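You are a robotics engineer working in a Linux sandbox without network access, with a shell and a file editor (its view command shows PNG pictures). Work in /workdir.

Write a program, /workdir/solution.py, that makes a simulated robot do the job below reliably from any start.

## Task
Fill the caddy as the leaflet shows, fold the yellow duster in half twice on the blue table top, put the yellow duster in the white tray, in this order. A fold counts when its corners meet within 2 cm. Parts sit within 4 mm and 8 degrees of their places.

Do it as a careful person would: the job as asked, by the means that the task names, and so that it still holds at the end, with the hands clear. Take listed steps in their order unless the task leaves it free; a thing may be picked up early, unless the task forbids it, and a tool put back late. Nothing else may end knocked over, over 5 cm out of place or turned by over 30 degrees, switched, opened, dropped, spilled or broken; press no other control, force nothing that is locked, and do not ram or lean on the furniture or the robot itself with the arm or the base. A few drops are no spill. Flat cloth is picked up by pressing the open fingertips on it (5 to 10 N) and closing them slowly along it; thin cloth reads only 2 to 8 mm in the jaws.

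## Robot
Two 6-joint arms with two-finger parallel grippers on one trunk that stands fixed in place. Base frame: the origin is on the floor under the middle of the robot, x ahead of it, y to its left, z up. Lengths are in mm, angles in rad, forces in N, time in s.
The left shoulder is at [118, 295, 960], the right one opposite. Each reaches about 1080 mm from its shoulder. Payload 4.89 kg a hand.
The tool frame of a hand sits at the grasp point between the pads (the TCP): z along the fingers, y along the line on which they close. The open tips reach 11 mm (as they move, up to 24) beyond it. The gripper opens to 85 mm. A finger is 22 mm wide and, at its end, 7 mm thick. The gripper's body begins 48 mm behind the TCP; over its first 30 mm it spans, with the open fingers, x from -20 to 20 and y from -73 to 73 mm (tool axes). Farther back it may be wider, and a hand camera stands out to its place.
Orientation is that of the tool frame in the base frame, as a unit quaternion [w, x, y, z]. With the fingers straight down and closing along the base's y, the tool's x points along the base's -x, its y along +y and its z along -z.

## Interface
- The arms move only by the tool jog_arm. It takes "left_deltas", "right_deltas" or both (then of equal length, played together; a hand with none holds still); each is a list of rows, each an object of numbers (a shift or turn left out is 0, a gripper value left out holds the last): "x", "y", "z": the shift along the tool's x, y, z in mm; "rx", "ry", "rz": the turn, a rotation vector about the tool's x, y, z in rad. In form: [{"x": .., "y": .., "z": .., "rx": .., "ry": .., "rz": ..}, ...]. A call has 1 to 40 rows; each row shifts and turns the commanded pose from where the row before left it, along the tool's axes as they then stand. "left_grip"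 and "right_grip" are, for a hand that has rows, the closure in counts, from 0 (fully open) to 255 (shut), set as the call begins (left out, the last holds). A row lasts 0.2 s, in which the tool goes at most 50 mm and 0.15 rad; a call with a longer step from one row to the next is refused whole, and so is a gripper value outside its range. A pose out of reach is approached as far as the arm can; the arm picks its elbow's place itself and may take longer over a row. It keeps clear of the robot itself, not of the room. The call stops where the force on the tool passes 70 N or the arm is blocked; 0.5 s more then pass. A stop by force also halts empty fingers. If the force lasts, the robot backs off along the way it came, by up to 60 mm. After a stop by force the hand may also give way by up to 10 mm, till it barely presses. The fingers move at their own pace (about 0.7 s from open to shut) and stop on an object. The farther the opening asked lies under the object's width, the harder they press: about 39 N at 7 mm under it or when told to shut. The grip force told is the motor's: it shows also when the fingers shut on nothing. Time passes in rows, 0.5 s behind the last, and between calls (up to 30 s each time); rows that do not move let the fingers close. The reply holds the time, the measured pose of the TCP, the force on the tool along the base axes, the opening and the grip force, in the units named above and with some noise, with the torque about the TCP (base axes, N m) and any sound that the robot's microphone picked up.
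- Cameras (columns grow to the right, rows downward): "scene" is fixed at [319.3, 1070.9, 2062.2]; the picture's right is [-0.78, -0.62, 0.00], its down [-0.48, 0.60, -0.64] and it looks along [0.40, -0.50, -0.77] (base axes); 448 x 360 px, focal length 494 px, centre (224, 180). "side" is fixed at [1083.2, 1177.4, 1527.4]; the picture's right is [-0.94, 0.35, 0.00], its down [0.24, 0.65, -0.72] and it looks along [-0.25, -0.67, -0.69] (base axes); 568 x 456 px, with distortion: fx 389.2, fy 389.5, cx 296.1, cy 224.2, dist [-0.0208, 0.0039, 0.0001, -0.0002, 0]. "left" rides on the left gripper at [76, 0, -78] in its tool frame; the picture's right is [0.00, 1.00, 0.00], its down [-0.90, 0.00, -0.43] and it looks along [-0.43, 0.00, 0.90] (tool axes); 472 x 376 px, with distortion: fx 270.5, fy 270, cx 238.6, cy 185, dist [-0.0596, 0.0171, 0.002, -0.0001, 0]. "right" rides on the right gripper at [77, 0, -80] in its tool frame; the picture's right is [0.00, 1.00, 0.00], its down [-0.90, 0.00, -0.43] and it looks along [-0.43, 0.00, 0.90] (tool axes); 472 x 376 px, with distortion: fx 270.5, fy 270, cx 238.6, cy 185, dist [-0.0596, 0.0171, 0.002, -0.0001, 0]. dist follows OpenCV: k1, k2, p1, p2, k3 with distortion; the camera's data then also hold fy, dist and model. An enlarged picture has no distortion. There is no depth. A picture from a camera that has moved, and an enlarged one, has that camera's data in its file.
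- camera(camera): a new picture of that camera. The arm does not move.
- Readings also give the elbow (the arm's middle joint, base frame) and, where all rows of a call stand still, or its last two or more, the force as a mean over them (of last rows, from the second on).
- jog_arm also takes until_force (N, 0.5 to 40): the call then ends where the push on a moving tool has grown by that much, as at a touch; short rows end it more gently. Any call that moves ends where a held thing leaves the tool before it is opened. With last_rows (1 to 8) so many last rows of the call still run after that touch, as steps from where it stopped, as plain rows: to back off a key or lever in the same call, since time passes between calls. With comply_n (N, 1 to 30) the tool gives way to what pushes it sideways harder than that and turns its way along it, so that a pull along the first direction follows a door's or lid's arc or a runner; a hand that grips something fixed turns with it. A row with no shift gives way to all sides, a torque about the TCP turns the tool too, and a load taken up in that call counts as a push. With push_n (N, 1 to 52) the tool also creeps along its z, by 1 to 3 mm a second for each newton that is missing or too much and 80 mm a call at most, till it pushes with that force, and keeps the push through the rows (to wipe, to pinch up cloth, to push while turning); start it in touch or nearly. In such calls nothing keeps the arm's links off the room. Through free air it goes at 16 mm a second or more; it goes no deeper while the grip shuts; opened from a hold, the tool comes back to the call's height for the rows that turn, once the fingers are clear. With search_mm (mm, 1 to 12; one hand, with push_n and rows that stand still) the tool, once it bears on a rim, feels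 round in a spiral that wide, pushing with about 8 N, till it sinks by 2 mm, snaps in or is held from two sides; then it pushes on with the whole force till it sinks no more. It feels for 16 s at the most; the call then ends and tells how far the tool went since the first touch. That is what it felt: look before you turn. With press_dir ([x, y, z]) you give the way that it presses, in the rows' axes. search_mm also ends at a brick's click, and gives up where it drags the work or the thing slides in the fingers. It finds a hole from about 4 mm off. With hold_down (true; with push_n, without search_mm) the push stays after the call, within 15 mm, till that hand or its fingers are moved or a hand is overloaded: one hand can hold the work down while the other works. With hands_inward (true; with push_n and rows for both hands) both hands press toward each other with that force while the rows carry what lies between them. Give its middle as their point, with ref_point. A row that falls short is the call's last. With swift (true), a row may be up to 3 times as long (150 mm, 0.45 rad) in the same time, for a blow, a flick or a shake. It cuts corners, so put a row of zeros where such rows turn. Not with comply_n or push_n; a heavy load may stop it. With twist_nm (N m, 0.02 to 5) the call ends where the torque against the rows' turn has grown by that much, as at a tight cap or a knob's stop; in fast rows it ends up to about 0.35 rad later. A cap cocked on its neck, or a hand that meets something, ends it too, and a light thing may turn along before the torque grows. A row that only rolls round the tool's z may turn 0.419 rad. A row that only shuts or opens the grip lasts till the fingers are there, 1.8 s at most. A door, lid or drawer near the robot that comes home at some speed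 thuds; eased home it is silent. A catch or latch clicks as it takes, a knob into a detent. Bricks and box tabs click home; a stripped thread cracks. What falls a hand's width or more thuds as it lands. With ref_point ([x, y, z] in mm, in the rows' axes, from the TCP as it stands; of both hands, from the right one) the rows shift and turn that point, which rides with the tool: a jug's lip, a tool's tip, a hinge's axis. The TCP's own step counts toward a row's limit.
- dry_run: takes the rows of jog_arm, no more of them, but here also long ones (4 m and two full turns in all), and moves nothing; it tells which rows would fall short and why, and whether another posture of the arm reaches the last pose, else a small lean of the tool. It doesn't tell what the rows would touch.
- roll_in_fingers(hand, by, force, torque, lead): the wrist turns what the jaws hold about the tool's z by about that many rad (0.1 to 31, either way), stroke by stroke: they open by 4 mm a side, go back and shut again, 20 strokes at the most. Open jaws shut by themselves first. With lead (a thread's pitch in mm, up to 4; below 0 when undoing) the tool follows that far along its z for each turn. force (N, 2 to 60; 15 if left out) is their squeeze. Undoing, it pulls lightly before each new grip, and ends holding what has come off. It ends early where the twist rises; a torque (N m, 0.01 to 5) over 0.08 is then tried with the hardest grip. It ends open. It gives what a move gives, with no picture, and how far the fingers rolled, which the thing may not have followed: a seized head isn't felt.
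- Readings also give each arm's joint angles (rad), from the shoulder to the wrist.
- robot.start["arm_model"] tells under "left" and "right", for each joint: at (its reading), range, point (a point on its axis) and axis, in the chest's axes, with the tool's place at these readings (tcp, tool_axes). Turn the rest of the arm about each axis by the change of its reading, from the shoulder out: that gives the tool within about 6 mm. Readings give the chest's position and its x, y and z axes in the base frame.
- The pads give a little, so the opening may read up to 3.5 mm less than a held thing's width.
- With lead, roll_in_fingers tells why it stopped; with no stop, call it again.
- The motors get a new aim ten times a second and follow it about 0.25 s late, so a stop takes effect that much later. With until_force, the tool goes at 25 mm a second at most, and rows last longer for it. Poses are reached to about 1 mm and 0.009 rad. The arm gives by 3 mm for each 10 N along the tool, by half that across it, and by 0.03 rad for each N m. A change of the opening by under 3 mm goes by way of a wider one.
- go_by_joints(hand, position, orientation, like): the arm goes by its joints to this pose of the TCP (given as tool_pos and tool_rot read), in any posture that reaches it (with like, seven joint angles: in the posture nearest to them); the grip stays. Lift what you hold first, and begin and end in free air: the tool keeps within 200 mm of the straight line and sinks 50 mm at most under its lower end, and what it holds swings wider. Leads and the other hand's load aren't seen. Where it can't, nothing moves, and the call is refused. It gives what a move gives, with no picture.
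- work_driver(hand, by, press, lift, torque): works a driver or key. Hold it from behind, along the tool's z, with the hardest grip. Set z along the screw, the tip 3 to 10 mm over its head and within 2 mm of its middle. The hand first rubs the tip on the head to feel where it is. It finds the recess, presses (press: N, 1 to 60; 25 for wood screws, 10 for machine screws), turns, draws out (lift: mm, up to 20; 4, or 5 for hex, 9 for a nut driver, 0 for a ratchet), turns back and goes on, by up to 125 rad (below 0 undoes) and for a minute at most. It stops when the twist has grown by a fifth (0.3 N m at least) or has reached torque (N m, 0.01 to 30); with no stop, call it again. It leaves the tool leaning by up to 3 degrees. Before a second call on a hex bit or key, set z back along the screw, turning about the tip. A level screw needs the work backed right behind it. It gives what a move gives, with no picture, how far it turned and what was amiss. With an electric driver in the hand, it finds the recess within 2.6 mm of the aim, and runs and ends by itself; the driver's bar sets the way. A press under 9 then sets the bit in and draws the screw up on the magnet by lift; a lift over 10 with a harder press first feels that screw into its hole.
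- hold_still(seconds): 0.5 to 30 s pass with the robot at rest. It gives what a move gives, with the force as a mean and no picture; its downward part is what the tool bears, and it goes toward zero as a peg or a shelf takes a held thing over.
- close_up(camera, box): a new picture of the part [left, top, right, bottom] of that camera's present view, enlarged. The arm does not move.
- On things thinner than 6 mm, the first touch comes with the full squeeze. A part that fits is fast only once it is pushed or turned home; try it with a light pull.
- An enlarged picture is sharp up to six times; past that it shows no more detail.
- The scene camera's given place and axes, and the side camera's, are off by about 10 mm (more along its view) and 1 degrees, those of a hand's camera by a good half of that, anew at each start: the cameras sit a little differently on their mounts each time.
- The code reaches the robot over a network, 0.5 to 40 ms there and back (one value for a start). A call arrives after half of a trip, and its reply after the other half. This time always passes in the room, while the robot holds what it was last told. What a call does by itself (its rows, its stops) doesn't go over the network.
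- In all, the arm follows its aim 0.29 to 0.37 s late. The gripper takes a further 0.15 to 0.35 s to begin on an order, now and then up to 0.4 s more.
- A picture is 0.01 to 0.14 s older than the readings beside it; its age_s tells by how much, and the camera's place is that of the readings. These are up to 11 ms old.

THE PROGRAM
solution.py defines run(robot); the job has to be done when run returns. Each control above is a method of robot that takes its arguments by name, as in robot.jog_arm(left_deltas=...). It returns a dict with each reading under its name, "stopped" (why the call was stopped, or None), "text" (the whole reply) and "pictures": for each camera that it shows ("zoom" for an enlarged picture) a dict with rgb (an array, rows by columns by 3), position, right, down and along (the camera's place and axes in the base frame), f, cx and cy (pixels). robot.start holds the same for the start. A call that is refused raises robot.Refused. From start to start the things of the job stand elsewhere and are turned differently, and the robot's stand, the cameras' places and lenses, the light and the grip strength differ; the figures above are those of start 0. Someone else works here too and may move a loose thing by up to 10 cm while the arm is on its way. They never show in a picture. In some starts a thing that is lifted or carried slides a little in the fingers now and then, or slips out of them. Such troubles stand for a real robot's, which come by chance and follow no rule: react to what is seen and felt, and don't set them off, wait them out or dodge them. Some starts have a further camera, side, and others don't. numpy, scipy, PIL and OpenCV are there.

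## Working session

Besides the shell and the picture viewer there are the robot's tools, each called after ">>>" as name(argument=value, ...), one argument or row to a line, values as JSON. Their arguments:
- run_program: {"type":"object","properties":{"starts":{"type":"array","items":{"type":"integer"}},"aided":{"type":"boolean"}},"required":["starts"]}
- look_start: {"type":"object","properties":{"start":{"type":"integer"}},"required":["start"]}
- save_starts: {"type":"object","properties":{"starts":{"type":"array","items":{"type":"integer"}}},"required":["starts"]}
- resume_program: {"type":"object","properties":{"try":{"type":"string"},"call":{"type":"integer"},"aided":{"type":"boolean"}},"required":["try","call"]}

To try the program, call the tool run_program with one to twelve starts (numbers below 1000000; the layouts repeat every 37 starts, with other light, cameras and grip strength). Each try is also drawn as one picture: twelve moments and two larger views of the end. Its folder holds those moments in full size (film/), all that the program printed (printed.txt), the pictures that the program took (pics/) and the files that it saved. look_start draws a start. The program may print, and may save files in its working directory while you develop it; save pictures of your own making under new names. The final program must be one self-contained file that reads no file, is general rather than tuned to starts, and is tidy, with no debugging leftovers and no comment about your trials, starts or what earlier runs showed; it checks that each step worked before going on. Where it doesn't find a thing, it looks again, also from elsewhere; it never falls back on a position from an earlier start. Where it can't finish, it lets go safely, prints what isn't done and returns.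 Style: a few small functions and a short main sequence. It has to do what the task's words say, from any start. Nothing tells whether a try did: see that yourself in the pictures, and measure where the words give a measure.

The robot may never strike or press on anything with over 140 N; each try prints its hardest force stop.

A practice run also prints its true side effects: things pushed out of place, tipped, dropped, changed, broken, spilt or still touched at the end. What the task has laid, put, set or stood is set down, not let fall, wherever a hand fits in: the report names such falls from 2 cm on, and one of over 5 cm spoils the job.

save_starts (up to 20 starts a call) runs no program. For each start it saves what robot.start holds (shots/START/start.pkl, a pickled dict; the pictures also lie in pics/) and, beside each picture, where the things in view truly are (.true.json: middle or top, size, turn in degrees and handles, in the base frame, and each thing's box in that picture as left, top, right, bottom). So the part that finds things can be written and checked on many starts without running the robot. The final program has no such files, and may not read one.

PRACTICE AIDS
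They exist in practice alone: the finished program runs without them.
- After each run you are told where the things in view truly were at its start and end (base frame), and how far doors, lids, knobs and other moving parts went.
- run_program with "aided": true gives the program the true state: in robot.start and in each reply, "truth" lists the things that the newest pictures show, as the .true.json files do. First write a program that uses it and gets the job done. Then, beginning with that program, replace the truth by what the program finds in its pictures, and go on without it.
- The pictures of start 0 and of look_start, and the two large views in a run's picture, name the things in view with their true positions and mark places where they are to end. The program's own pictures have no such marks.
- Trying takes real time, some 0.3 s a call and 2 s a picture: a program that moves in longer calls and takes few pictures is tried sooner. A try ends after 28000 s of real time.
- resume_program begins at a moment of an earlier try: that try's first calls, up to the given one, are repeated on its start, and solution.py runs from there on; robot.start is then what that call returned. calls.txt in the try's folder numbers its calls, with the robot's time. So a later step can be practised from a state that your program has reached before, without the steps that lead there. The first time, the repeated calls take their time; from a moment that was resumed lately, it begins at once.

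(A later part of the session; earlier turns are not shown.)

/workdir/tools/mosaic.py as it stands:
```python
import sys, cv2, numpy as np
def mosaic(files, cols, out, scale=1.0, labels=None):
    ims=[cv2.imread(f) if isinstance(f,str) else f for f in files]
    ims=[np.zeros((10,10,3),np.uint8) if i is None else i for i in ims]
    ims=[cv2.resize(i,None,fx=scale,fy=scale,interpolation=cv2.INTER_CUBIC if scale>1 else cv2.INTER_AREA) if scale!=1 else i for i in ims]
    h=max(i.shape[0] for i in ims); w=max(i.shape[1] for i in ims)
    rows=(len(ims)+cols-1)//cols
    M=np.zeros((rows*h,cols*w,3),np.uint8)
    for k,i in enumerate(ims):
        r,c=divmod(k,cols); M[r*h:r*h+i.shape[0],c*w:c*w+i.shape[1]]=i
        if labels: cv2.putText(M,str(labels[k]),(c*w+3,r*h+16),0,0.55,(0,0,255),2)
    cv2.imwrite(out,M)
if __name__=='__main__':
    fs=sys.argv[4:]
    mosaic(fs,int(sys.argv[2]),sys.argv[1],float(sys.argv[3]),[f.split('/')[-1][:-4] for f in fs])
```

```bash
cd /workdir && cat src/75_look.py src/80_caddy.py src/99_main.py dev.py tools/show.sh tools/replay.py mk.sh
```

```text
# ---------------------------------------------------------------- looking round

def look(arm, table, target, offset, turn=0, width=None, sky=None):
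    """A picture of the target from this offset in the table's axes, or from as near to there as the arm gets."""
    eye = target + table[:3, :3] @ offset
    for _ in range(50):
        T = sight_pose(eye, target, bearing(axis(table, 0)) + turn)
        if not arm.reaches(T):
            eye = eye + 15 * level(arm.shoulder - eye)
        elif sky and sky.hand_gap(arm, T, FULLY_OPEN, 12) < 20:
            eye = eye + 15 * Z
        else:
            break
    if sky:
        travel(arm, sky, T, speed=240)
    else:
        arm.go(T, speed=240)
    return snap(arm, target if width else None, width)


def park(arm):
    arm.go(frame(np.array([440, 450 * arm.side, 1100]), -X, -Z), speed=240)


def find_table(robot, arms):
    """The table's rough pose from the fixed cameras; if they don't show it, again with the arms drawn back."""
    pictures = robot.start["pictures"]
    names = [name for name in pictures if name not in ("left", "right")]
    for _ in range(2):
        in_the_way = np.concatenate([arm.links(arm.pose) for arm in arms])
        views = [View(pictures[name], in_the_way=in_the_way) for name in names]
        table, match = find_rectangle(views, "table", TABLE_HALF + 20, Chart(pose((600, 0, TABLE_HEIGHT)), (1300, 1500), 20))
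        if match > 0.2:
            return facing_away(table)
        for arm in arms:
            park(arm)
        pictures = {name: robot.camera(camera=name)["pictures"][name] for name in names}
    raise Trouble("the blue table was not found")


def overview(arm, table):
    """Pictures of the whole table from high up, and the pose of the caddy in them."""
    views = []
    for x, ys in ((-150, (-390, -130, 130, 390)), (-50, (260, 0, -260))):
        views += [look(arm, table, carry(table, [(x, y, 0)])[0], (-130, 0, 470)) for y in ys]
        finds = [find_caddy(view, table) for view in views[-len(ys):] if view.shows["wood"].mean() > 0.04]
        caddy, match = max(finds, key=lambda find: find[1], default=(None, 0))
        if match > 22:
            return views, caddy
    raise Trouble("the caddy was not found")


def explore(arm, table):
    """Calibrate the hand's camera on the caddy's holes, and find the big things on the table."""
    views, caddy = overview(arm, table)
    stands = (((-30, 110, 270), -1.3), ((-10, 0, 290), 0), ((-30, -110, 270), 1.3), ((-150, 0, 250), 0))
    near = [look(arm, caddy, at(caddy), offset, turn, 190) for offset, turn in stands]
    views += [look(arm, caddy, carry(caddy, [(-40, y, 0)])[0], (-30, 0, 300)) for y in (-130, 130)]
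    caddy, edges = fit_edges(CADDY, caddy, near + views, (12, 12, 9, 9, 6, 6, 4, 3, 2, 1.5, 1.5), (30, 30, 30, 0, 0, 0.1), calibrate=True)
    if fit_edges(CADDY, caddy, near, (1.5,), np.zeros(6))[1] < 0.5:
        raise Trouble("the camera could not be calibrated on the caddy")
    table = shifted(table, (at(caddy)[2] - CADDY.height - BOARD_HEIGHT - at(table)[2]) * Z)
    room = Room(locate(views, "table", TABLE_HALF, Chart(table, TABLE_HALF + 200, 10)))
    room.caddy = caddy
    room.board = locate(views, "wood", BOARD_HALF, Chart(shifted(room.table, BOARD_HEIGHT * Z), TABLE_HALF, 6))
    room.tray = locate(views, "white", TRAY_HALF, Chart(shifted(room.table, TRAY_HEIGHT * Z), TABLE_HALF, 6))
    room.map_duster(views)
    room.map_clutter(views)
    return room


def survey(arm, room, whole_table=False):
    """Look over the board and its surroundings, or over the whole table, and find the parts that are still loose."""
    sky, y = Skyline(room, PARTS), local(room.table, at(room.board))[1]
    front, back = (np.arange(-450, 460, 180), np.arange(450, -460, -225)) if whole_table else (y + np.arange(-300, 190, 160), y + np.arange(180, -230, -200))
    views = [look(arm, room.table, carry(room.table, [(x, y, 0)])[0], (lean, 0, 320), sky=sky)
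             for x, lean, row in ((-200, -110, front), (-100 + 60 * whole_table, -10, back)) for y in row]
    room.map_duster(views)
    for view in views:
        room.weigh(view)
    chart = Chart(shifted(room.table, 18 * Z), TABLE_HALF + 15, 3)
    for part in sorted(PARTS, key=lambda part: (not part.placed, PLAINEST_FIRST.index(part.shape.colours[0]))):
        if not part.placed:
            fits = search(room, part, views, chart)
            part.pose = fits[0][2] if fits else None
        for view in views if part.pose is not None else ():
            explain(view, part)


def inspect(arm, room, part):
    """Take two enlarged pictures of the part and fit its pose to them; returns the pictures."""
    sky, middle, width = Skyline(room, PARTS), middle_of(part), 55 + 0.7 * part.shape.height
    views = []
    for offset in ((-90, 70, 220), (10, -70, 230), (-100, -50, 210)):
        views.append(look(arm, room.table, middle, offset, width=width, sky=sky))
        room.weigh(views[-1])
        if len(views) > 1:
            spots = middle + grid(range(-15, 16, 3), range(-15, 16, 3), [0])
            _, edges, T = best_fit(room, part.shape, views, [part.pose, *likely_poses(room, part.shape, views, spots)], 12)
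            if edges > 0.56:
                part.pose = T
                return views
    part.false_leads.append(middle)
    raise Trouble(f"the {part.name} is not where it seemed to be")


# ---------------------------------------------------------------- filling the caddy

def pick(arm, room, part, plan, views):
    """Look once more from just above the part, then take it."""
    travel(arm, Skyline(room, PARTS), shifted(plan.start @ plan.hold, HOVER * Z), opening=plan.pick_opening)
    view = snap(arm, middle_of(part), 40 + part.shape.height)
    seen, edges = fit_edges(part.shape, plan.start, [view], (3, 2, 1.5), (2, 2, 0, 0, 0, 0.05))
    if edges < 0.35 or norm(at(seen) - at(plan.start)) > 3:
        raise Trouble(f"the {part.name} has moved")
    target = fit_edges(part.shape, plan.start, views + [view], (2, 1.5), FLAT)[0] @ plan.hold
    arm.settle_at(shifted(target, HOVER * Z))
    if arm.go(target, until_force=6) and at(arm.pose)[2] > at(target)[2] + 2:
        raise Trouble(f"the fingers met something on their way to the {part.name}")
    arm.settle_at(target)
    part.pose = None
    arm.grip(0)
    if abs(arm.opening + 1.5 - plan.width) > 4:
        raise Trouble(f"the fingers did not close on the {part.name}")


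def seen_hold(arm, part, hold):
    """The tool's pose on the held part as the hand's camera shows it, since the part may have slid."""
    shape, tool = part.shape, arm.pose
    view = snap(arm, carry(tool @ np.linalg.inv(hold), [Z * shape.height / 2])[0], 25 + shape.height)
    fits = []
    for x, z, turn in [(0, 0, 0), *grid([-5, 0, 5], [0, 6, 12], [-0.15, 0, 0.15])]:
        slid = tool @ pose((x, 0, z), turn * Y) @ np.linalg.inv(hold)
        T, edges = fit_edges(shape, slid, [view], (4, 3, 2, 1, 1), (3, 0.3, 3, 0, 0.1, 0), tool[:3, :3])
        fits.append((edges * (1.1 if norm(step_between(T, tool @ np.linalg.inv(hold))[:3]) < 2 else 1), T))
    edges, T = max(fits, key=lambda fit: fit[0])
    return np.linalg.inv(T) @ tool if edges > 0.45 else hold


def set_down(arm, room, part, plan, depth):
    """Carry the held part to its goal, which lies this deep in a hole, and let go of it there."""
    load = carry(np.linalg.inv(plan.hold), part.shape.skin[:400])
    travel(arm, Skyline(room, PARTS), shifted(plan.goal @ plan.hold, (depth + 18) * Z), load)
    for attempt in range(3):
        plan.hold = seen_hold(arm, part, plan.hold)
        target = plan.goal @ plan.hold
        arm.settle_at(shifted(target, (depth + 6) * Z))
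        arm.go(shifted(target, -6 * Z), until_force=5)
        if depth and at(arm.pose)[2] > at(target)[2] + depth / 2:
            arm.grip(None, push_n=10, search_mm=4, press_dir=(-arm.pose[2, :3]).tolist())
        if at(arm.pose)[2] < at(target)[2] + max(depth / 2, 6):
            break
        arm.go(shifted(arm.pose, 15 * Z))
    else:
        raise Trouble(f"the {part.name} does not go into its place")
    arm.grip(plan.place_opening)
    part.pose = plan.goal
    arm.go(shifted(arm.pose, HOVER * Z), speed=100)


def seated(arm, room, part):
    """Whether the part is seen to sit in its hole."""
    top = carry(part.pose, [Z * (part.shape.height + CADDY.depth) / 2])[0]
    view = snap(arm, top, 30 + part.shape.height)
    T, edges = fit_edges(part.shape, part.pose, [view], (3, 2, 1.5), (1, 1, 1, 0.03, 0.03, 0.03), above=at(room.caddy)[2] + 1)
    error = step_between(part.pose, T)
    return edges > 0.4 and norm(error[:3]) < 3.5 and norm(error[3:5]) < 0.12


def hole_of(room, part):
    return room.caddy @ pose(np.r_[part.hole, -CADDY.depth])


def plan_aside(arm, room, part):
    """The best way to stand the part on a free spot, or None."""
    spots = free_spots(room, part)
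    plans = (plan_transfer(arm, room, part, pose(spot, turn * Z) @ shifted(room.caddy, -at(room.caddy)))
             for spot in spots[:40:13] for turn in ((0,) if part.shape.round else (0, np.pi / 2)))
    return next(filter(None, plans), None)


def advance(arm, room, part):
    """Put the part in its hole or, where that takes more than one grasp, get one step nearer to it."""
    views = inspect(arm, room, part)
    plan = plan_transfer(arm, room, part, hole_of(room, part))
    if plan and (plan.cost < 9 or part.pose[2, 2] > 0.7):
        pick(arm, room, part, plan, views)
        set_down(arm, room, part, plan, CADDY.depth)
        part.placed = seated(arm, room, part)
        if not part.placed:
            raise Trouble(f"the {part.name} does not sit in its hole")
        return
    plan = plan_aside(arm, room, part)
    if not plan:
        raise Trouble(f"the {part.name} cannot be got at")
    pick(arm, room, part, plan, views)
    set_down(arm, room, part, plan, 0)


def back_off(arm):
    """Open a hand that holds nothing, and raise it."""
    arm.grip(arm.opening + 8)
    arm.go(shifted(arm.pose, 60 * Z), speed=100)


def fill_caddy(arm, room):
    survey(arm, room)
    for part in PARTS:
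        for attempt in range(4):
            try:
                if part.pose is None:
                    raise Trouble(f"the {part.name} is not in sight")
                advance(arm, room, part)
            except Trouble as trouble:
                print(trouble)
                back_off(arm)
                survey(arm, room)
            if part.placed:
                break
        else:
            print(f"the {part.name} is not in the caddy")


def run(robot):
    readings = dict(robot.start)
    arms = [Arm(robot, name, readings) for name in ("left", "right")]
    table = find_table(robot, arms)
    main, helper = sorted(arms, key=lambda arm: norm(arm.shoulder - at(table)))
    park(helper)
    room = explore(main, table)
    fill_caddy(main, room)


# ======== development harness (not part of the final program)
import pickle, time, traceback, builtins, functools
_run = run
np.set_printoptions(suppress=True, precision=1, linewidth=200)
class _Rec:
    def __init__(s, robot):
        s.robot, s.Refused, s.start, s.calls, s.truth, s.t = robot, robot.Refused, robot.start, [], {}, 0
        s.f = open('rec.pkl', 'wb') if not hasattr(robot, 'replay') else None
        s.keep('start', {}, robot.start)
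    def keep(s, name, k, r):
        s.calls.append(name); s.t = r.get('time_s', s.t)
        for t in r.get('truth') or []: s.truth[t['name']] = t
        if s.f:
            r = dict(r); r['pictures'] = {n: dict(p, rgb=cv2.imencode('.png', p['rgb'])[1]) for n, p in (r.get('pictures') or {}).items()}
            pickle.dump((name, k, r), s.f); s.f.flush()
    def __getattr__(s, name):
        def call(**k):
            try: r = getattr(s.robot, name)(**k)
            except s.Refused as e:
                s.keep(name, k, {'refused': str(e)}); raise
            s.keep(name, k, r); return r
        return call
_R = None; _L = None
def log(*a):
    _L.write('%5.0f #%d ' % (_R.t, len(_R.calls) - 1) + ' '.join(('%.2f' % x) if isinstance(x, float) else str(x) for x in a) + '\n'); _L.flush()
def print(*a): log('!!', *a)
def _err(part, T=None):
    T = part.pose if T is None else T; t = _R.truth.get(part.name)
    if T is None or not t: return '-'
    c = carry(T, [[0, 0, part.shape.height / 2]])[0]; tilt = np.degrees(np.arccos(np.clip(T[2, 2], -1, 1)))
    return '%s/%.0f(%d)' % (c - t['centre'] if norm(c - t['centre']) > 1.8 else 'ok', tilt, t['tilt'])
def _after(name, f):
    g = globals()[name]
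    @functools.wraps(g)
    def h(*a, **k):
        r = g(*a, **k); f(r, *a, **k); return r
    globals()[name] = h
_after('explore', lambda r, arm, t: log('room', at(r.table), np.degrees(bearing(axis(r.table, 0))), 'caddy', at(r.caddy) - _R.truth.get('track care caddy', {}).get('centre', 0), 'mount', at(arm.mount_error)))
_after('survey', lambda r, *a, **k: log('survey', *[p.name.replace('wheel ', '')[:4] + ':' + _err(p) for p in PARTS if not p.placed]))
_after('inspect', lambda r, arm, room, p: log('inspect', p.name, len(r), _err(p)))
_after('plan_transfer', lambda r, *a: log('plan', *([r.cost, 'tilts', int(np.degrees(np.arccos(-(r.start @ r.hold)[2, 2]))), int(np.degrees(np.arccos(-(r.goal @ r.hold)[2, 2]))), 'open', r.pick_opening, r.place_opening] if r else [None])))
_after('pick', lambda r, arm, *a: log('picked', arm.opening))
_after('seen_hold', lambda r, arm, p, hold: log('hold', step_between(r, hold) * [1, 1, 1, 57, 57, 57], 'kept' if r is hold else '', 'true', _err(p, arm.pose @ np.linalg.inv(r))))
_after('seated', lambda r, arm, room, p: log('seated', r, _err(p)))
def run(robot):
    global _R, _L
    _L = open('log.txt' if not hasattr(robot, 'replay') else '/tmp/replay_log.txt', 'w'); _R = _Rec(robot)
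    try: _run(_R)
    except Exception:
        log(traceback.format_exc()[-900:])
        if hasattr(robot, 'replay'): raise
    log('end, cpu', time.process_time())
#!/bin/bash
# show.sh cols scale [glob]  : logs and pictures of the last batch
cd /workdir; n=$(ls -d runs/* | tail -1 | cut -d_ -f1); date
for d in ${n}_*; do echo $d; cut -c1-${W:-220} $d/log.txt | grep -E "${G:-.}"; done
python3 - "$n" "$1" "$2" "${3:-*zoom}" <<'P'
import sys,glob; sys.path.insert(0,'tools')
from mosaic import *
n,cols,sc,g=sys.argv[1:]; cols=int(cols); F=[];L=[]
for d in sorted(glob.glob(n+'_*')):
    f=[x for x in sorted(glob.glob(f'{d}/pics/{g}.png')) if '/000_' not in x][-cols:] if '/' not in g else sorted(glob.glob(f'{d}/{g}'))[-cols:]
    f+=[None]*(cols-len(f)); F+=f; L+=[d.split('start')[1]+':'+(x.split('/')[-1][:3] if x else '') for x in f]
mosaic(F,cols,'view/a.png',float(sc),L)
P
"""replay(dir, hook): run the current sources offline on a try's recorded replies."""
import sys; sys.path.insert(0,'/workdir/tools')
from data import *
class Stop(BaseException): pass
def records(d):
    f=open(d+'/rec.pkl','rb'); out=[]
    while True:
        try: out.append(pickle.load(f))
        except Exception: return out
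def decode(r):
    r=dict(r); r['pictures']={n:dict(p,rgb=cv2.imdecode(p['rgb'],1)) for n,p in r['pictures'].items()}; return r
class Replay:
    replay=True
    class Refused(Exception): pass
    def __init__(s,d,until=None): s.recs=records(d); s.start=decode(s.recs[0][2]); s.k=0; s.until=until
    def __getattr__(s,name):
        def call(**k):
            s.k+=1
            if s.k>=len(s.recs) or (s.until and s.k>s.until): raise Stop()
            n,_,r=s.recs[s.k]
            if n!=name: print('diverged at',s.k,n,name); raise Stop()
            if 'refused' in r: raise s.Refused(r['refused'])
            return decode(r)
        return call
def trydir(n):
    return sorted(glob.glob(f'/workdir/runs/*_start{n}'))[-1] if isinstance(n,int) else n
def replay(n,until=None,S=None):
    """returns the module and the locals of each frame at the stop"""
    d=trydir(n); S=S or build(['/workdir/dev.py']); fr={}
    try: S.run(Replay(d,until))
    except BaseException as e:
        if not isinstance(e,Stop): import traceback; traceback.print_exc()
        tb=e.__traceback__
        while tb: fr[tb.tb_frame.f_code.co_name]=types.SimpleNamespace(**tb.tb_frame.f_locals); tb=tb.tb_next
    return S,fr
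#!/bin/bash
cd /workdir; cat "$@" > solution.py; python3 -m py_compile solution.py
```

>>> run_program(
  starts=[71,75,76,78,84,89],
  aided=true,
)

```text
start 71: the program ran to its end; ended at 891 s after 616 calls; force stops 0; side effects: none; picture: runs/014_start71/film.png
truly, at the start (base frame, mm): cleaner bottle middle [730.0, 492.0, 788.0], turned -90.0 degrees; oil bottle middle [802.0, 193.0, 779.0], turned -23.0 degrees; graphite tube middle [730.0, 425.0, 794.0], turned -90.0 degrees; wheel gauge middle [738.0, 249.0, 757.0], turned -38.0 degrees; grease pot middle [746.0, 364.0, 766.0], turned 69.0 degrees; abrasive block middle [645.0, 411.0, 765.0], turned -15.0 degrees; wheel brush middle [676.0, 233.0, 758.0], turned 60.0 degrees; yellow duster middle [723.0, 95.0, 758.0], its own corners [[765.0, 120.0, 741.0], [810.0, 53.0, 763.0], [641.0, 91.0, 741.0], [654.0, 184.0, 741.0]], 23% lying open; blue table top top [880.0, 150.0, 740.0], turned -90.0 degrees; white tray inside top [803.0, -287.0, 744.0], turned -82.0 degrees; small parts board middle [765.0, 420.0, 744.0], turned -90.0 degrees; track care caddy middle [848.0, 420.0, 760.0], turned -90.0 degrees
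truly, at the end (base frame, mm): cleaner bottle middle [874.0, 488.0, 796.0], turned -97.0 degrees; oil bottle middle [874.0, 429.0, 796.0], turned -8.0 degrees; graphite tube middle [874.0, 387.0, 802.0], turned -47.0 degrees; wheel gauge middle [873.0, 345.0, 774.0], turned -90.0 degrees; grease pot middle [821.0, 487.0, 774.0], turned 70.0 degrees; abrasive block middle [744.0, 424.0, 759.0], turned -90.0 degrees; wheel brush middle [820.0, 358.0, 775.0], turned 90.0 degrees; yellow duster middle [723.0, 95.0, 758.0], its own corners [[765.0, 120.0, 741.0], [810.0, 53.0, 763.0], [641.0, 91.0, 741.0], [654.0, 184.0, 741.0]], 23% lying open; blue table top top [880.0, 150.0, 740.0], turned -90.0 degrees; white tray inside top [803.0, -287.0, 744.0], turned -82.0 degrees; small parts board middle [765.0, 420.0, 744.0], turned -90.0 degrees; track care caddy middle [847.0, 421.0, 760.0], turned -90.0 degrees; caddy leaflet middle [1062.0, 514.0, 873.0], turned -92.0 degrees

start 75: the program ran to its end; ended at 1995 s after 1150 calls; force stops 0; side effects: none; picture: runs/014_start75/film.png
truly, at the start (base frame, mm): cleaner bottle middle [719.0, -377.0, 779.0], turned -168.0 degrees; oil bottle middle [728.0, -165.0, 788.0], turned -165.0 degrees; graphite tube middle [817.0, -215.0, 794.0], turned -135.0 degrees; wheel gauge middle [733.0, -87.0, 757.0], turned 148.0 degrees; grease pot middle [629.0, -376.0, 757.0], turned 149.0 degrees; abrasive block middle [767.0, -199.0, 765.0], turned 14.0 degrees; wheel brush middle [684.0, -144.0, 758.0], turned -137.0 degrees; yellow duster middle [577.0, -444.0, 758.0], its own corners [[626.0, -456.0, 741.0], [610.0, -534.0, 763.0], [519.0, -391.0, 741.0], [575.0, -326.0, 741.0]], 24% lying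 open; blue table top top [729.0, -516.0, 740.0], turned -135.0 degrees; white tray inside top [339.0, -697.0, 744.0], turned -130.0 degrees; white tray middle [339.0, -697.0, 751.0], turned -130.0 degrees
truly, at the end (base frame, mm): cleaner bottle middle [934.0, -279.0, 788.0], turned 116.0 degrees; oil bottle middle [913.0, -316.0, 796.0], turned -141.0 degrees; graphite tube middle [861.0, -370.0, 780.0], turned -43.0 degrees; wheel gauge middle [855.0, -343.0, 788.0], turned 45.0 degrees; grease pot middle [919.0, -235.0, 781.0], turned 130.0 degrees; abrasive block middle [877.0, -276.0, 781.0], turned -134.0 degrees; wheel brush middle [829.0, -327.0, 782.0], turned -134.0 degrees; yellow duster middle [578.0, -444.0, 757.0], its own corners [[626.0, -456.0, 741.0], [610.0, -534.0, 763.0], [518.0, -391.0, 741.0], [574.0, -325.0, 741.0]], 24% lying open; blue table top top [729.0, -516.0, 740.0], turned -135.0 degrees; white tray inside top [339.0, -697.0, 744.0], turned -130.0 degrees; track care caddy middle [889.0, -303.0, 760.0], turned -135.0 degrees; green t-shirt middle [827.0, -656.0, 775.0], its own corners (two of the hem, then the upper outer ends) [[773.0, -596.0, 742.0], [840.0, -637.0, 741.0], [769.0, -738.0, 741.0], [836.0, -562.0, 743.0]], the middle of its top edge [855.0, -759.0, 742.0], 18% lying open; small parts board middle [840.0, -245.0, 744.0], turned -135.0 degrees; caddy leaflet middle [1106.0, -365.0, 873.0], turned -135.0 degrees; model shunter middle [597.0, 690.0, 794.0], turned -45.0 degrees; open wagon middle [728.0, 559.0, 785.0], turned -45.0 degrees

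start 76: the program crashed; ended at 140 s after 86 calls; force stops 0; side effects: none; picture: runs/014_start76/film.png
truly, at the start (base frame, mm): cleaner bottle middle [829.0, -203.0, 788.0], turned -135.0 degrees; oil bottle middle [633.0, -248.0, 788.0], turned 40.0 degrees; graphite tube middle [781.0, -251.0, 794.0], turned -135.0 degrees; wheel gauge middle [752.0, -336.0, 766.0], turned 137.0 degrees; grease pot middle [659.0, -479.0, 757.0], turned 68.0 degrees; abrasive block middle [692.0, -214.0, 765.0], turned -91.0 degrees; wheel brush middle [728.0, -285.0, 767.0], turned -69.0 degrees; yellow duster middle [541.0, -478.0, 758.0], its own corners [[590.0, -491.0, 741.0], [574.0, -571.0, 762.0], [468.0, -412.0, 741.0], [539.0, -363.0, 742.0]], 24% lying open; blue table top top [693.0, -551.0, 740.0], turned -135.0 degrees; white tray inside top [310.0, -754.0, 744.0], turned -128.0 degrees; white tray middle [310.0, -754.0, 751.0], turned -128.0 degrees
truly, at the end (base frame, mm): cleaner bottle middle [829.0, -203.0, 788.0], turned -135.0 degrees; oil bottle middle [885.0, -349.0, 796.0], turned 23.0 degrees; graphite tube middle [781.0, -251.0, 794.0], turned -135.0 degrees; wheel gauge middle [752.0, -336.0, 766.0], turned 137.0 degrees; grease pot middle [659.0, -479.0, 757.0], turned 68.0 degrees; abrasive block middle [692.0, -214.0, 765.0], turned -91.0 degrees; wheel brush middle [728.0, -285.0, 767.0], turned -69.0 degrees; yellow duster middle [541.0, -478.0, 758.0], its own corners [[590.0, -491.0, 741.0], [574.0, -571.0, 762.0], [468.0, -412.0, 741.0], [539.0, -363.0, 742.0]], 24% lying open; blue table top top [693.0, -551.0, 740.0], turned -135.0 degrees; white tray inside top [310.0, -754.0, 744.0], turned -128.0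 degrees; track care caddy middle [861.0, -338.0, 760.0], turned -135.0 degrees; small parts board middle [803.0, -279.0, 744.0], turned -135.0 degrees; caddy leaflet middle [1071.0, -431.0, 873.0], turned -133.0 degrees; open wagon middle [693.0, 524.0, 785.0], turned -45.0 degrees; green t-shirt middle [791.0, -692.0, 775.0], its own corners (two of the hem, then the upper outer ends) [[738.0, -632.0, 742.0], [804.0, -672.0, 741.0], [734.0, -773.0, 741.0], [800.0, -597.0, 743.0]], the middle of its top edge [820.0, -794.0, 742.0], 18% lying open
solution.py:1163: RuntimeWarning: invalid value encountered in arccos
  _after('plan_transfer', lambda r, *a: log('plan', *([r.cost, 'tilts', int(np.degrees(np.arccos(-(r.start @ r.hold)[2, 2]))), int(np.degrees(np.arccos(-(r.goal @ r.hold)[2, 2]))), 'open', r.pick_opening, r.place_opening] if r else [None])))
Traceback (most recent call last):
  File "solution.py", line 1170, in run
    try: _run(_R)
         ~~~~^^^^
  File "solution.py", line 1120, in run
    fill_caddy(main, room)
    ~~~~~~~~~~^^^^^^^^^^^^
  File "solution.py", line 1102, in fill_caddy
    advance(arm, room, part)
    ~~~~~~~^^^^^^^^^^^^^^^^^
  File "solution.py", line 1074, in advance
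    plan = plan_transfer(arm, room, part, hole_of(room, part))
  File "solution.py", line 1158, in h
    r = g(*a, **k); f(r, *a, **k); return r
                    ~^^^^^^^^^^^^
  File "solution.py", line 1163, in <lambda>
    _after('plan_transfer', lambda r, *a: log('plan', *([r.cost, 'tilts', int(np.degrees(np.arccos(-(r.start @ r.hold)[2, 2]))), int(np.degrees(np.arccos(-(r.goal @ r.hold)[2, 2]))), 'open', r.pick_opening, r.place_opening] if r else [None])))
                                                                          ~~~^^^^^^^^^^^^^^^^^^^^^^^^^^^^^^^^^^^^^^^^^^^^^^^^^^
ValueError: cannot convert float NaN to integer

start 78: the program ran to its end; ended at 697 s after 456 calls; force stops 0; side effects: none; picture: runs/014_start78/film.png
truly, at the start (base frame, mm): cleaner bottle middle [829.0, -203.0, 788.0], turned -135.0 degrees; oil bottle middle [666.0, -340.0, 779.0], turned -28.0 degrees; graphite tube middle [781.0, -251.0, 794.0], turned -135.0 degrees; wheel gauge middle [689.0, -267.0, 766.0], turned 101.0 degrees; grease pot middle [731.0, -324.0, 766.0], turned 30.0 degrees; abrasive block middle [690.0, -208.0, 765.0], turned -123.0 degrees; wheel brush middle [586.0, -367.0, 758.0], turned 179.0 degrees; yellow duster middle [544.0, -480.0, 758.0], its own corners [[591.0, -491.0, 741.0], [575.0, -570.0, 763.0], [487.0, -424.0, 741.0], [556.0, -366.0, 741.0]], 23% lying open; blue table top top [693.0, -551.0, 740.0], turned -135.0 degrees; white tray inside top [307.0, -776.0, 744.0], turned -153.0 degrees; white tray middle [307.0, -776.0, 751.0], turned -153.0 degrees
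truly, at the end (base frame, mm): cleaner bottle middle [926.0, -309.0, 796.0], turned -147.0 degrees; oil bottle middle [886.0, -351.0, 796.0], turned -31.0 degrees; graphite tube middle [856.0, -380.0, 802.0], turned -132.0 degrees; wheel gauge middle [689.0, -267.0, 766.0], turned 101.0 degrees; grease pot middle [889.0, -271.0, 774.0], turned 31.0 degrees; abrasive block middle [845.0, -316.0, 773.0], turned -135.0 degrees; wheel brush middle [797.0, -364.0, 775.0], turned -135.0 degrees; yellow duster middle [544.0, -480.0, 758.0], its own corners [[591.0, -491.0, 741.0], [575.0, -570.0, 763.0], [487.0, -424.0, 741.0], [556.0, -366.0, 741.0]], 23% lying open; blue table top top [693.0, -551.0, 740.0], turned -135.0 degrees; white tray inside top [307.0, -776.0, 744.0], turned -153.0 degrees; track care caddy middle [862.0, -337.0, 760.0], turned -135.0 degrees; small parts board middle [803.0, -279.0, 744.0], turned -135.0 degrees; caddy leaflet middle [1056.0, -410.0, 873.0], turned -137.0 degrees; green t-shirt middle [791.0, -692.0, 775.0], its own corners (two of the hem, then the upper outer ends) [[738.0, -632.0, 742.0], [804.0, -672.0, 741.0], [734.0, -773.0, 741.0], [800.0, -597.0, 743.0]], the middle of its top edge [820.0, -794.0, 742.0], 18% lying open

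start 84: the program ran to its end; ended at 391 s after 269 calls; force stops 0; side effects: none; picture: runs/014_start84/film.png
truly, at the start (base frame, mm): cleaner bottle middle [730.0, 592.0, 788.0], turned -90.0 degrees; oil bottle middle [680.0, 435.0, 788.0], turned -23.0 degrees; graphite tube middle [730.0, 525.0, 794.0], turned -90.0 degrees; wheel gauge middle [650.0, 600.0, 766.0], turned -90.0 degrees; grease pot middle [743.0, 311.0, 757.0], turned -134.0 degrees; abrasive block middle [614.0, 362.0, 756.0], turned 76.0 degrees; wheel brush middle [617.0, 460.0, 767.0], turned 89.0 degrees; yellow duster middle [723.0, 195.0, 758.0], its own corners [[765.0, 220.0, 741.0], [810.0, 153.0, 763.0], [641.0, 191.0, 741.0], [654.0, 284.0, 741.0]], 23% lying open; blue table top top [880.0, 250.0, 740.0], turned -90.0 degrees; white tray inside top [829.0, -156.0, 744.0], turned -83.0 degrees; white tray middle [829.0, -156.0, 751.0], turned -83.0 degrees
truly, at the end (base frame, mm): cleaner bottle middle [875.0, 586.0, 796.0], turned -92.0 degrees; oil bottle middle [874.0, 528.0, 796.0], turned -20.0 degrees; graphite tube middle [873.0, 485.0, 802.0], turned -71.0 degrees; wheel gauge middle [874.0, 444.0, 774.0], turned -90.0 degrees; grease pot middle [820.0, 585.0, 774.0], turned -117.0 degrees; abrasive block middle [820.0, 525.0, 773.0], turned 90.0 degrees; wheel brush middle [820.0, 455.0, 775.0], turned 90.0 degrees; yellow duster middle [723.0, 195.0, 758.0], its own corners [[765.0, 220.0, 741.0], [810.0, 153.0, 763.0], [641.0, 191.0, 741.0], [654.0, 284.0, 741.0]], 23% lying open; blue table top top [880.0, 250.0, 740.0], turned -90.0 degrees; white tray inside top [829.0, -156.0, 744.0], turned -83.0 degrees; track care caddy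 middle [848.0, 520.0, 760.0], turned -90.0 degrees; small parts board middle [765.0, 520.0, 744.0], turned -90.0 degrees; caddy leaflet middle [1055.0, 604.0, 873.0], turned -93.0 degrees; green t-shirt middle [1049.0, 220.0, 775.0], its own corners (two of the hem, then the upper outer ends) [[968.0, 225.0, 742.0], [1044.0, 243.0, 741.0], [1065.0, 122.0, 741.0], [988.0, 293.0, 743.0]], the middle of its top edge [1141.0, 167.0, 742.0], 18% lying open

start 89: the program ran to its end; ended at 790 s after 525 calls; force stops 0; side effects: none; picture: runs/014_start89/film.png
truly, at the start (base frame, mm): cleaner bottle middle [593.0, 442.0, 779.0], turned -50.0 degrees; oil bottle middle [611.0, 381.0, 779.0], turned -110.0 degrees; graphite tube middle [730.0, 525.0, 794.0], turned -90.0 degrees; wheel gauge middle [678.0, 523.0, 766.0], turned 179.0 degrees; grease pot middle [706.0, 424.0, 766.0], turned 86.0 degrees; abrasive block middle [617.0, 504.0, 765.0], turned -155.0 degrees; wheel brush middle [604.0, 748.0, 758.0], turned -70.0 degrees; yellow duster middle [723.0, 195.0, 758.0], its own corners [[765.0, 220.0, 741.0], [810.0, 153.0, 763.0], [641.0, 191.0, 741.0], [654.0, 284.0, 741.0]], 23% lying open; blue table top top [880.0, 250.0, 740.0], turned -90.0 degrees; white tray inside top [815.0, -98.0, 744.0], turned -80.0 degrees; white tray middle [815.0, -98.0, 751.0], turned -80.0 degrees; track rubber middle [340.0, 870.0, 760.0], turned 15.0 degrees; small parts board middle [765.0, 520.0, 744.0], turned -90.0 degrees
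truly, at the end (base frame, mm): cleaner bottle middle [871.0, 588.0, 796.0], turned -51.0 degrees; oil bottle middle [873.0, 529.0, 796.0], turned -72.0 degrees; graphite tube middle [873.0, 488.0, 802.0], turned 70.0 degrees; wheel gauge middle [873.0, 446.0, 774.0], turned 90.0 degrees; grease pot middle [819.0, 586.0, 774.0], turned 102.0 degrees; abrasive block middle [819.0, 524.0, 773.0], turned -89.0 degrees; wheel brush middle [820.0, 457.0, 775.0], turned -90.0 degrees; yellow duster middle [723.0, 195.0, 758.0], its own corners [[765.0, 220.0, 741.0], [810.0, 153.0, 763.0], [641.0, 191.0, 741.0], [654.0, 284.0, 741.0]], 23% lying open; blue table top top [880.0, 250.0, 740.0], turned -90.0 degrees; white tray inside top [815.0, -98.0, 744.0], turned -80.0 degrees; track care caddy middle [847.0, 521.0, 760.0], turned -89.0 degrees; small parts board middle [766.0, 520.0, 744.0], turned -90.0 degrees; caddy leaflet middle [1060.0, 624.0, 873.0], turned -89.0 degrees; green t-shirt middle [1049.0, 220.0, 775.0], its own corners (two of the hem, then the upper outer ends) [[968.0, 225.0, 742.0], [1044.0, 243.0, 741.0], [1065.0, 122.0, 741.0], [988.0, 293.0, 743.0]], the middle of its top edge [1141.0, 167.0, 742.0], 18% lying open
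```

```bash
cd /workdir && for d in runs/014_start71 runs/014_start78 runs/014_start84 runs/014_start89; do echo $d; cut -c1-200 $d/log.txt; done
```

```text
runs/014_start71
runs/014_start78
runs/014_start84
runs/014_start89cut: runs/014_start71/log.txt: No such file or directory
cut: runs/014_start78/log.txt: No such file or directory
cut: runs/014_start84/log.txt: No such file or directory
cut: runs/014_start89/log.txt: No such file or directory
```

```bash
cd /workdir && ls -la runs/014_start71 runs/014_start84 runs/014_start76 | head -60; cat runs/014_start84/printed.txt | head; df -h /workdir | tail -1
```

```text
runs/014_start71:
total 1372
drwxr-xr-x  4 agent agent    4096 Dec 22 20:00 .
drwxr-xr-x 36 agent agent    4096 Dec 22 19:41 ..
-rw-r--r--  1 agent agent   12573 Jan  1  1970 calls.txt
drwxr-xr-x  2 agent agent    4096 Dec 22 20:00 film
-rw-r--r--  1 agent agent 1300903 Jan  1  1970 film.png
drwxr-xr-x  2 agent agent   12288 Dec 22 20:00 pics
-rw-r--r--  1 agent agent       0 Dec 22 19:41 printed.txt
-rw-r--r--  1 agent agent   57782 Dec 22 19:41 solution.py

runs/014_start76:
total 1420
drwxr-xr-x  4 agent agent    4096 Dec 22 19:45 .
drwxr-xr-x 36 agent agent    4096 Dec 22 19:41 ..
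-rw-r--r--  1 agent agent    1632 Jan  1  1970 calls.txt
drwxr-xr-x  2 agent agent    4096 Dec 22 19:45 film
-rw-r--r--  1 agent agent 1367391 Jan  1  1970 film.png
drwxr-xr-x  2 agent agent    4096 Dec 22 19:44 pics
-rw-r--r--  1 agent agent    1527 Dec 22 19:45 printed.txt
-rw-r--r--  1 agent agent   57782 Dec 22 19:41 solution.py

runs/014_start84:
total 1392
drwxr-xr-x  4 agent agent    4096 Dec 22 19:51 .
drwxr-xr-x 36 agent agent    4096 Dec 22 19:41 ..
-rw-r--r--  1 agent agent    5392 Jan  1  1970 calls.txt
drwxr-xr-x  2 agent agent    4096 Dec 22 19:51 film
-rw-r--r--  1 agent agent 1337636 Jan  1  1970 film.png
drwxr-xr-x  2 agent agent    4096 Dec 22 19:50 pics
-rw-r--r--  1 agent agent       0 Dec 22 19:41 printed.txt
-rw-r--r--  1 agent agent   57782 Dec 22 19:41 solution.py
/dev/vda        252G  2.0G   80G   3% /
```

```bash
cd /workdir && ls runs/014_start84/pics | head -12; cat runs/014_start84/pics/016_zoom.json; grep -n "log.txt" -r src/kin0.py exp.py | head; ls -la runs/012_start34 runs/009_start20 | head -30; ls -la --time-style=full-iso runs/014_start*/film.png
```

```text
000_left.json
000_left.png
000_right.json
000_right.png
000_scene.json
000_scene.png
000_side.json
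000_side.png
005_left.json
005_left.png
008_left.json
008_left.png
src/kin0.py:50:LOG = open('log.txt', 'w')
runs/009_start20:
total 1364
drwxr-xr-x  4 agent agent    4096 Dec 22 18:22 .
drwxr-xr-x 36 agent agent    4096 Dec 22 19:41 ..
-rw-r--r--  1 agent agent     973 Jan  1  1970 calls.txt
drwxr-xr-x  2 agent agent    4096 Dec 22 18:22 film
-rw-r--r--  1 agent agent 1359144 Jan  1  1970 film.png
-rw-r--r--  1 agent agent     514 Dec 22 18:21 log.txt
drwxr-xr-x  2 agent agent    4096 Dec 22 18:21 pics
-rw-r--r--  1 agent agent       0 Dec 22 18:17 printed.txt
-rw-r--r--  1 agent agent    9545 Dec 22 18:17 solution.py

runs/012_start34:
total 3356
drwxr-xr-x  4 agent agent    4096 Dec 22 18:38 .
drwxr-xr-x 36 agent agent    4096 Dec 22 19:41 ..
-rw-r--r--  1 agent agent     882 Jan  1  1970 calls.txt
drwxr-xr-x  2 agent agent    4096 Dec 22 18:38 film
-rw-r--r--  1 agent agent 1268440 Jan  1  1970 film.png
-rw-r--r--  1 agent agent 2131952 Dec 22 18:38 grip.pkl
-rw-r--r--  1 agent agent       0 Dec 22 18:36 log.txt
drwxr-xr-x  2 agent agent    4096 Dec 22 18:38 pics
-rw-r--r--  1 agent agent       0 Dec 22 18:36 printed.txt
-rw-r--r--  1 agent agent   10355 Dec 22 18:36 solution.py
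-rw-r--r-- 1 agent agent 1300903 1970-01-01 00:00:00.000000000 +0000 runs/014_start71/film.png
-rw-r--r-- 1 agent agent 1424051 1970-01-01 00:00:00.000000000 +0000 runs/014_start75/film.png
-rw-r--r-- 1 agent agent 1367391 1970-01-01 00:00:00.000000000 +0000 runs/014_start76/film.png
-rw-r--r-- 1 agent agent 1399715 1970-01-01 00:00:00.000000000 +0000 runs/014_start78/film.png
-rw-r--r-- 1 agent agent 1337636 1970-01-01 00:00:00.000000000 +0000 runs/014_start84/film.png
-rw-r--r-- 1 agent agent 1393289 1970-01-01 00:00:00.000000000 +0000 runs/014_start89/film.pngcat: runs/014_start84/pics/016_zoom.json: No such file or directory
```

View /workdir/runs/014_start75/film.png

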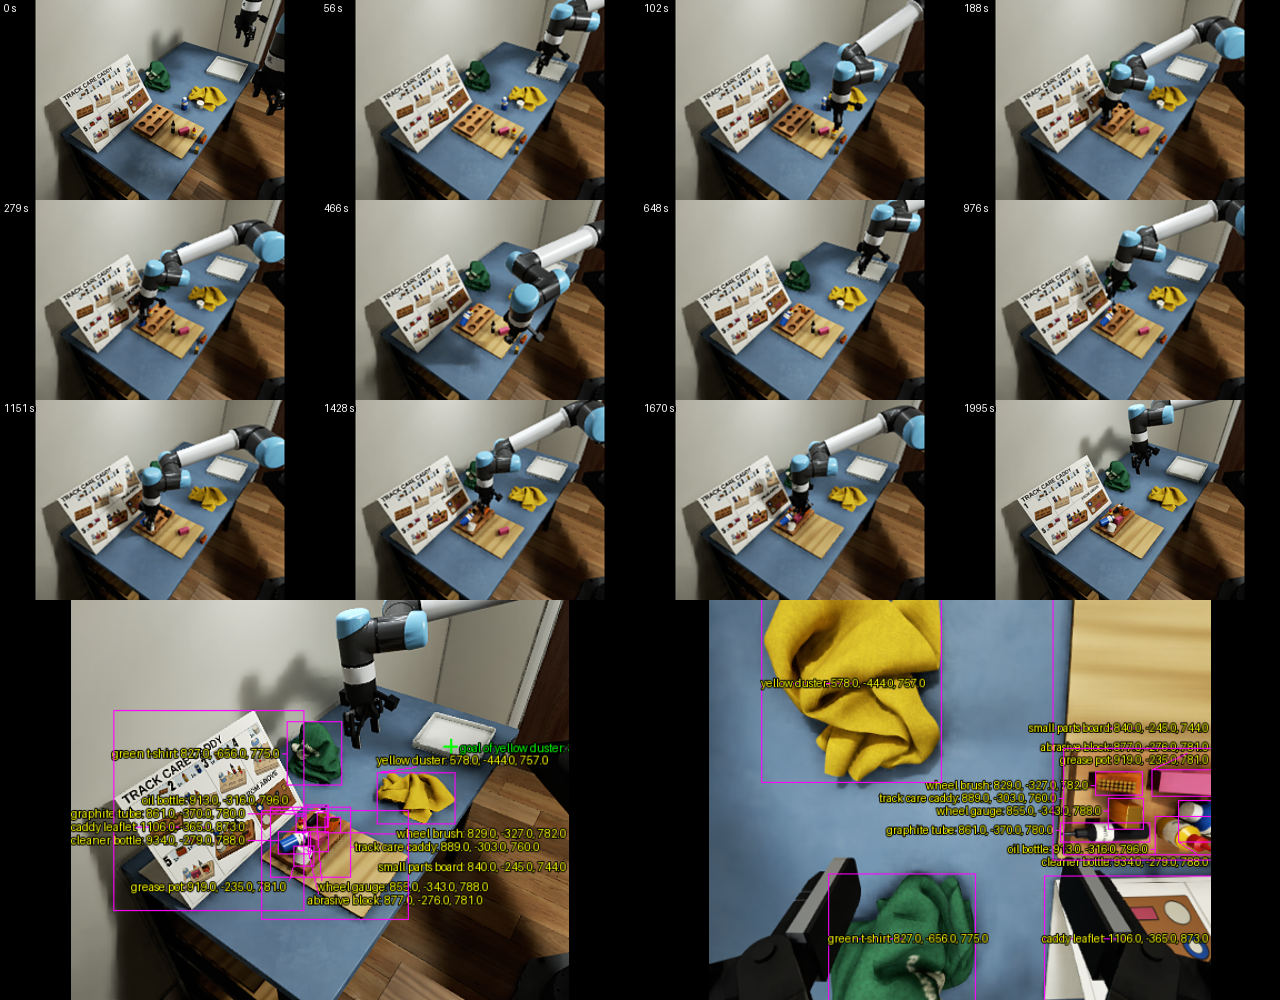

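```bash
cd /workdir && ls runs/014_start84/pics | sed -n 13,200p | grep png | tr '\n' ' '; cat runs/014_start84/pics/017_zoom.json; echo; cat runs/014_start84/pics/005_left.json; echo; awk '{print $4}' runs/014_start84/calls.txt | sort | uniq -c;  awk '{print $4}' runs/014_start75/calls.txt | sort | uniq -c; cat tools/data.py
```

```text
012_left.png 015_left.png 019_zoom.png 023_zoom.png 026_zoom.png 030_zoom.png 033_left.png 037_left.png 041_left.png 044_left.png 048_left.png 051_left.png 055_left.png 058_left.png 062_left.png 066_zoom.png 070_zoom.png 074_zoom.png 089_zoom.png 100_zoom.png 103_zoom.png 107_zoom.png 110_zoom.png 125_zoom.png 136_zoom.png 139_zoom.png 143_zoom.png 146_zoom.png 161_zoom.png 170_zoom.png 174_zoom.png 177_zoom.png 180_zoom.png 195_zoom.png 204_zoom.png 208_zoom.png 211_zoom.png 214_zoom.png 229_zoom.png 238_zoom.png 241_zoom.png 245_zoom.png 248_zoom.png 262_zoom.png 271_zoom.png 275_zoom.png 278_zoom.png 281_zoom.png 295_zoom.png 305_zoom.png 
{"position": [583.0, -109.2, 1210.3], "right": [-0.0276, 0.9994, -0.0195], "down": [0.8731, 0.0336, 0.4865], "along": [0.4868, -0.0036, -0.8734], "f": 270.5, "cx": 238.6, "cy": 185.0, "fy": 270.0, "dist": [-0.0596, 0.0171, 0.002, -0.0001, 0], "model": "radial", "age_s": 0.025}
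     13 camera
     39 close_up
     52 hold_still
    165 jog_arm
    181 camera
    102 close_up
    283 hold_still
    584 jog_arm
"""Offline access to the collected picture sets."""
import sys,pickle,glob,types; sys.path.insert(0,'/workdir/tools'); sys.path.insert(0,'/workdir')
import numpy as np, cv2
from mosaic import mosaic
def build(extra=()):
    m=types.ModuleType('S')
    for f in sorted(glob.glob('/workdir/src/[0-9]*.py'))+list(extra):
        exec(compile(open(f).read(),f,'exec'),m.__dict__)
    return m
class FakeArm:
    def __init__(s): s.mount_error=np.eye(4); s.balance=None; s.pose=None; s.opening=None
def load(S,path):
    d=pickle.load(open(path,'rb')); arm=FakeArm(); views=[]
    for tag,p,tool,op in d['out']:
        p=dict(p); p['rgb']=cv2.imdecode(p['rgb'],1); arm.pose,arm.opening=tool,op
        v=S.View(p,arm); v.tag=tag; views.append(v)
    T=d['truth']; t=T['blue table top']; a=np.radians(t['yaw']+90)
    return types.SimpleNamespace(views=views,arm=arm,truth=T,TF=S.pose(t['top'],a*S.Z),d=d,name=path.split('start')[1].split('/')[0])
def sets(): return sorted(glob.glob('/workdir/runs/*/data.pkl'))
def bgr(v): return np.clip(v.rgb[:,:,::-1],0,255).astype(np.uint8).copy()
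def calibrate(S,D):
    t=D.truth['track care caddy']; T=S.pose(np.array(t['centre'])*[1,1,0]+[0,0,771],np.radians(t['yaw']+90)*S.Z)
    vs=[D.views[i] for i in (1,2,3,4,5,7,11,12)]
    D.caddy,q=S.fit_edges(S.CADDY,T,vs,(9,9,9,6,6,4,3,2,1.5,1.5),[30,30,30,0,0,.1],calibrate=True); return q
def true_pose(S,D,part):
    """upright parts only"""
    t=D.truth[part.name]; return S.pose(np.array(t['centre'])-[0,0,t['size'][2]/2],np.radians(t['yaw']+90)*S.Z)
def draw(S,v,shape,T,im=None,s=1,col=(0,255,0)):
    im=cv2.resize(bgr(v),None,fx=s,fy=s,interpolation=cv2.INTER_CUBIC) if im is None else im
    p,t=shape.edges(S.local(T,S.at(v.camera)))
    for q in (v.project(S.carry(T,p))+.5)*s-.5: cv2.circle(im,tuple(np.round(q*4).astype(int).tolist()),4,col,-1,cv2.LINE_AA,2)
    return im
def use(S,g): g.update({k:v for k,v in S.__dict__.items() if not k.startswith('__')})

PAL=dict(table=(120,80,40),wood=(90,130,150),brass=(0,120,120),white=(255,255,255),black=(60,60,60),yellow=(0,255,255),blue=(255,0,0),red=(0,0,255),pink=(200,100,255),orange=(0,120,255))
def classes(v):
    im=np.zeros(v.rgb.shape,np.uint8); im[:]=(0,90,0)
    for n in ['brass','table','wood','white','black','yellow','blue','red','pink','orange']: im[v.shows[n]]=PAL[n]
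    im[v.clear==0]//=3
    return imcat: runs/014_start84/pics/017_zoom.json: No such file or directory
```

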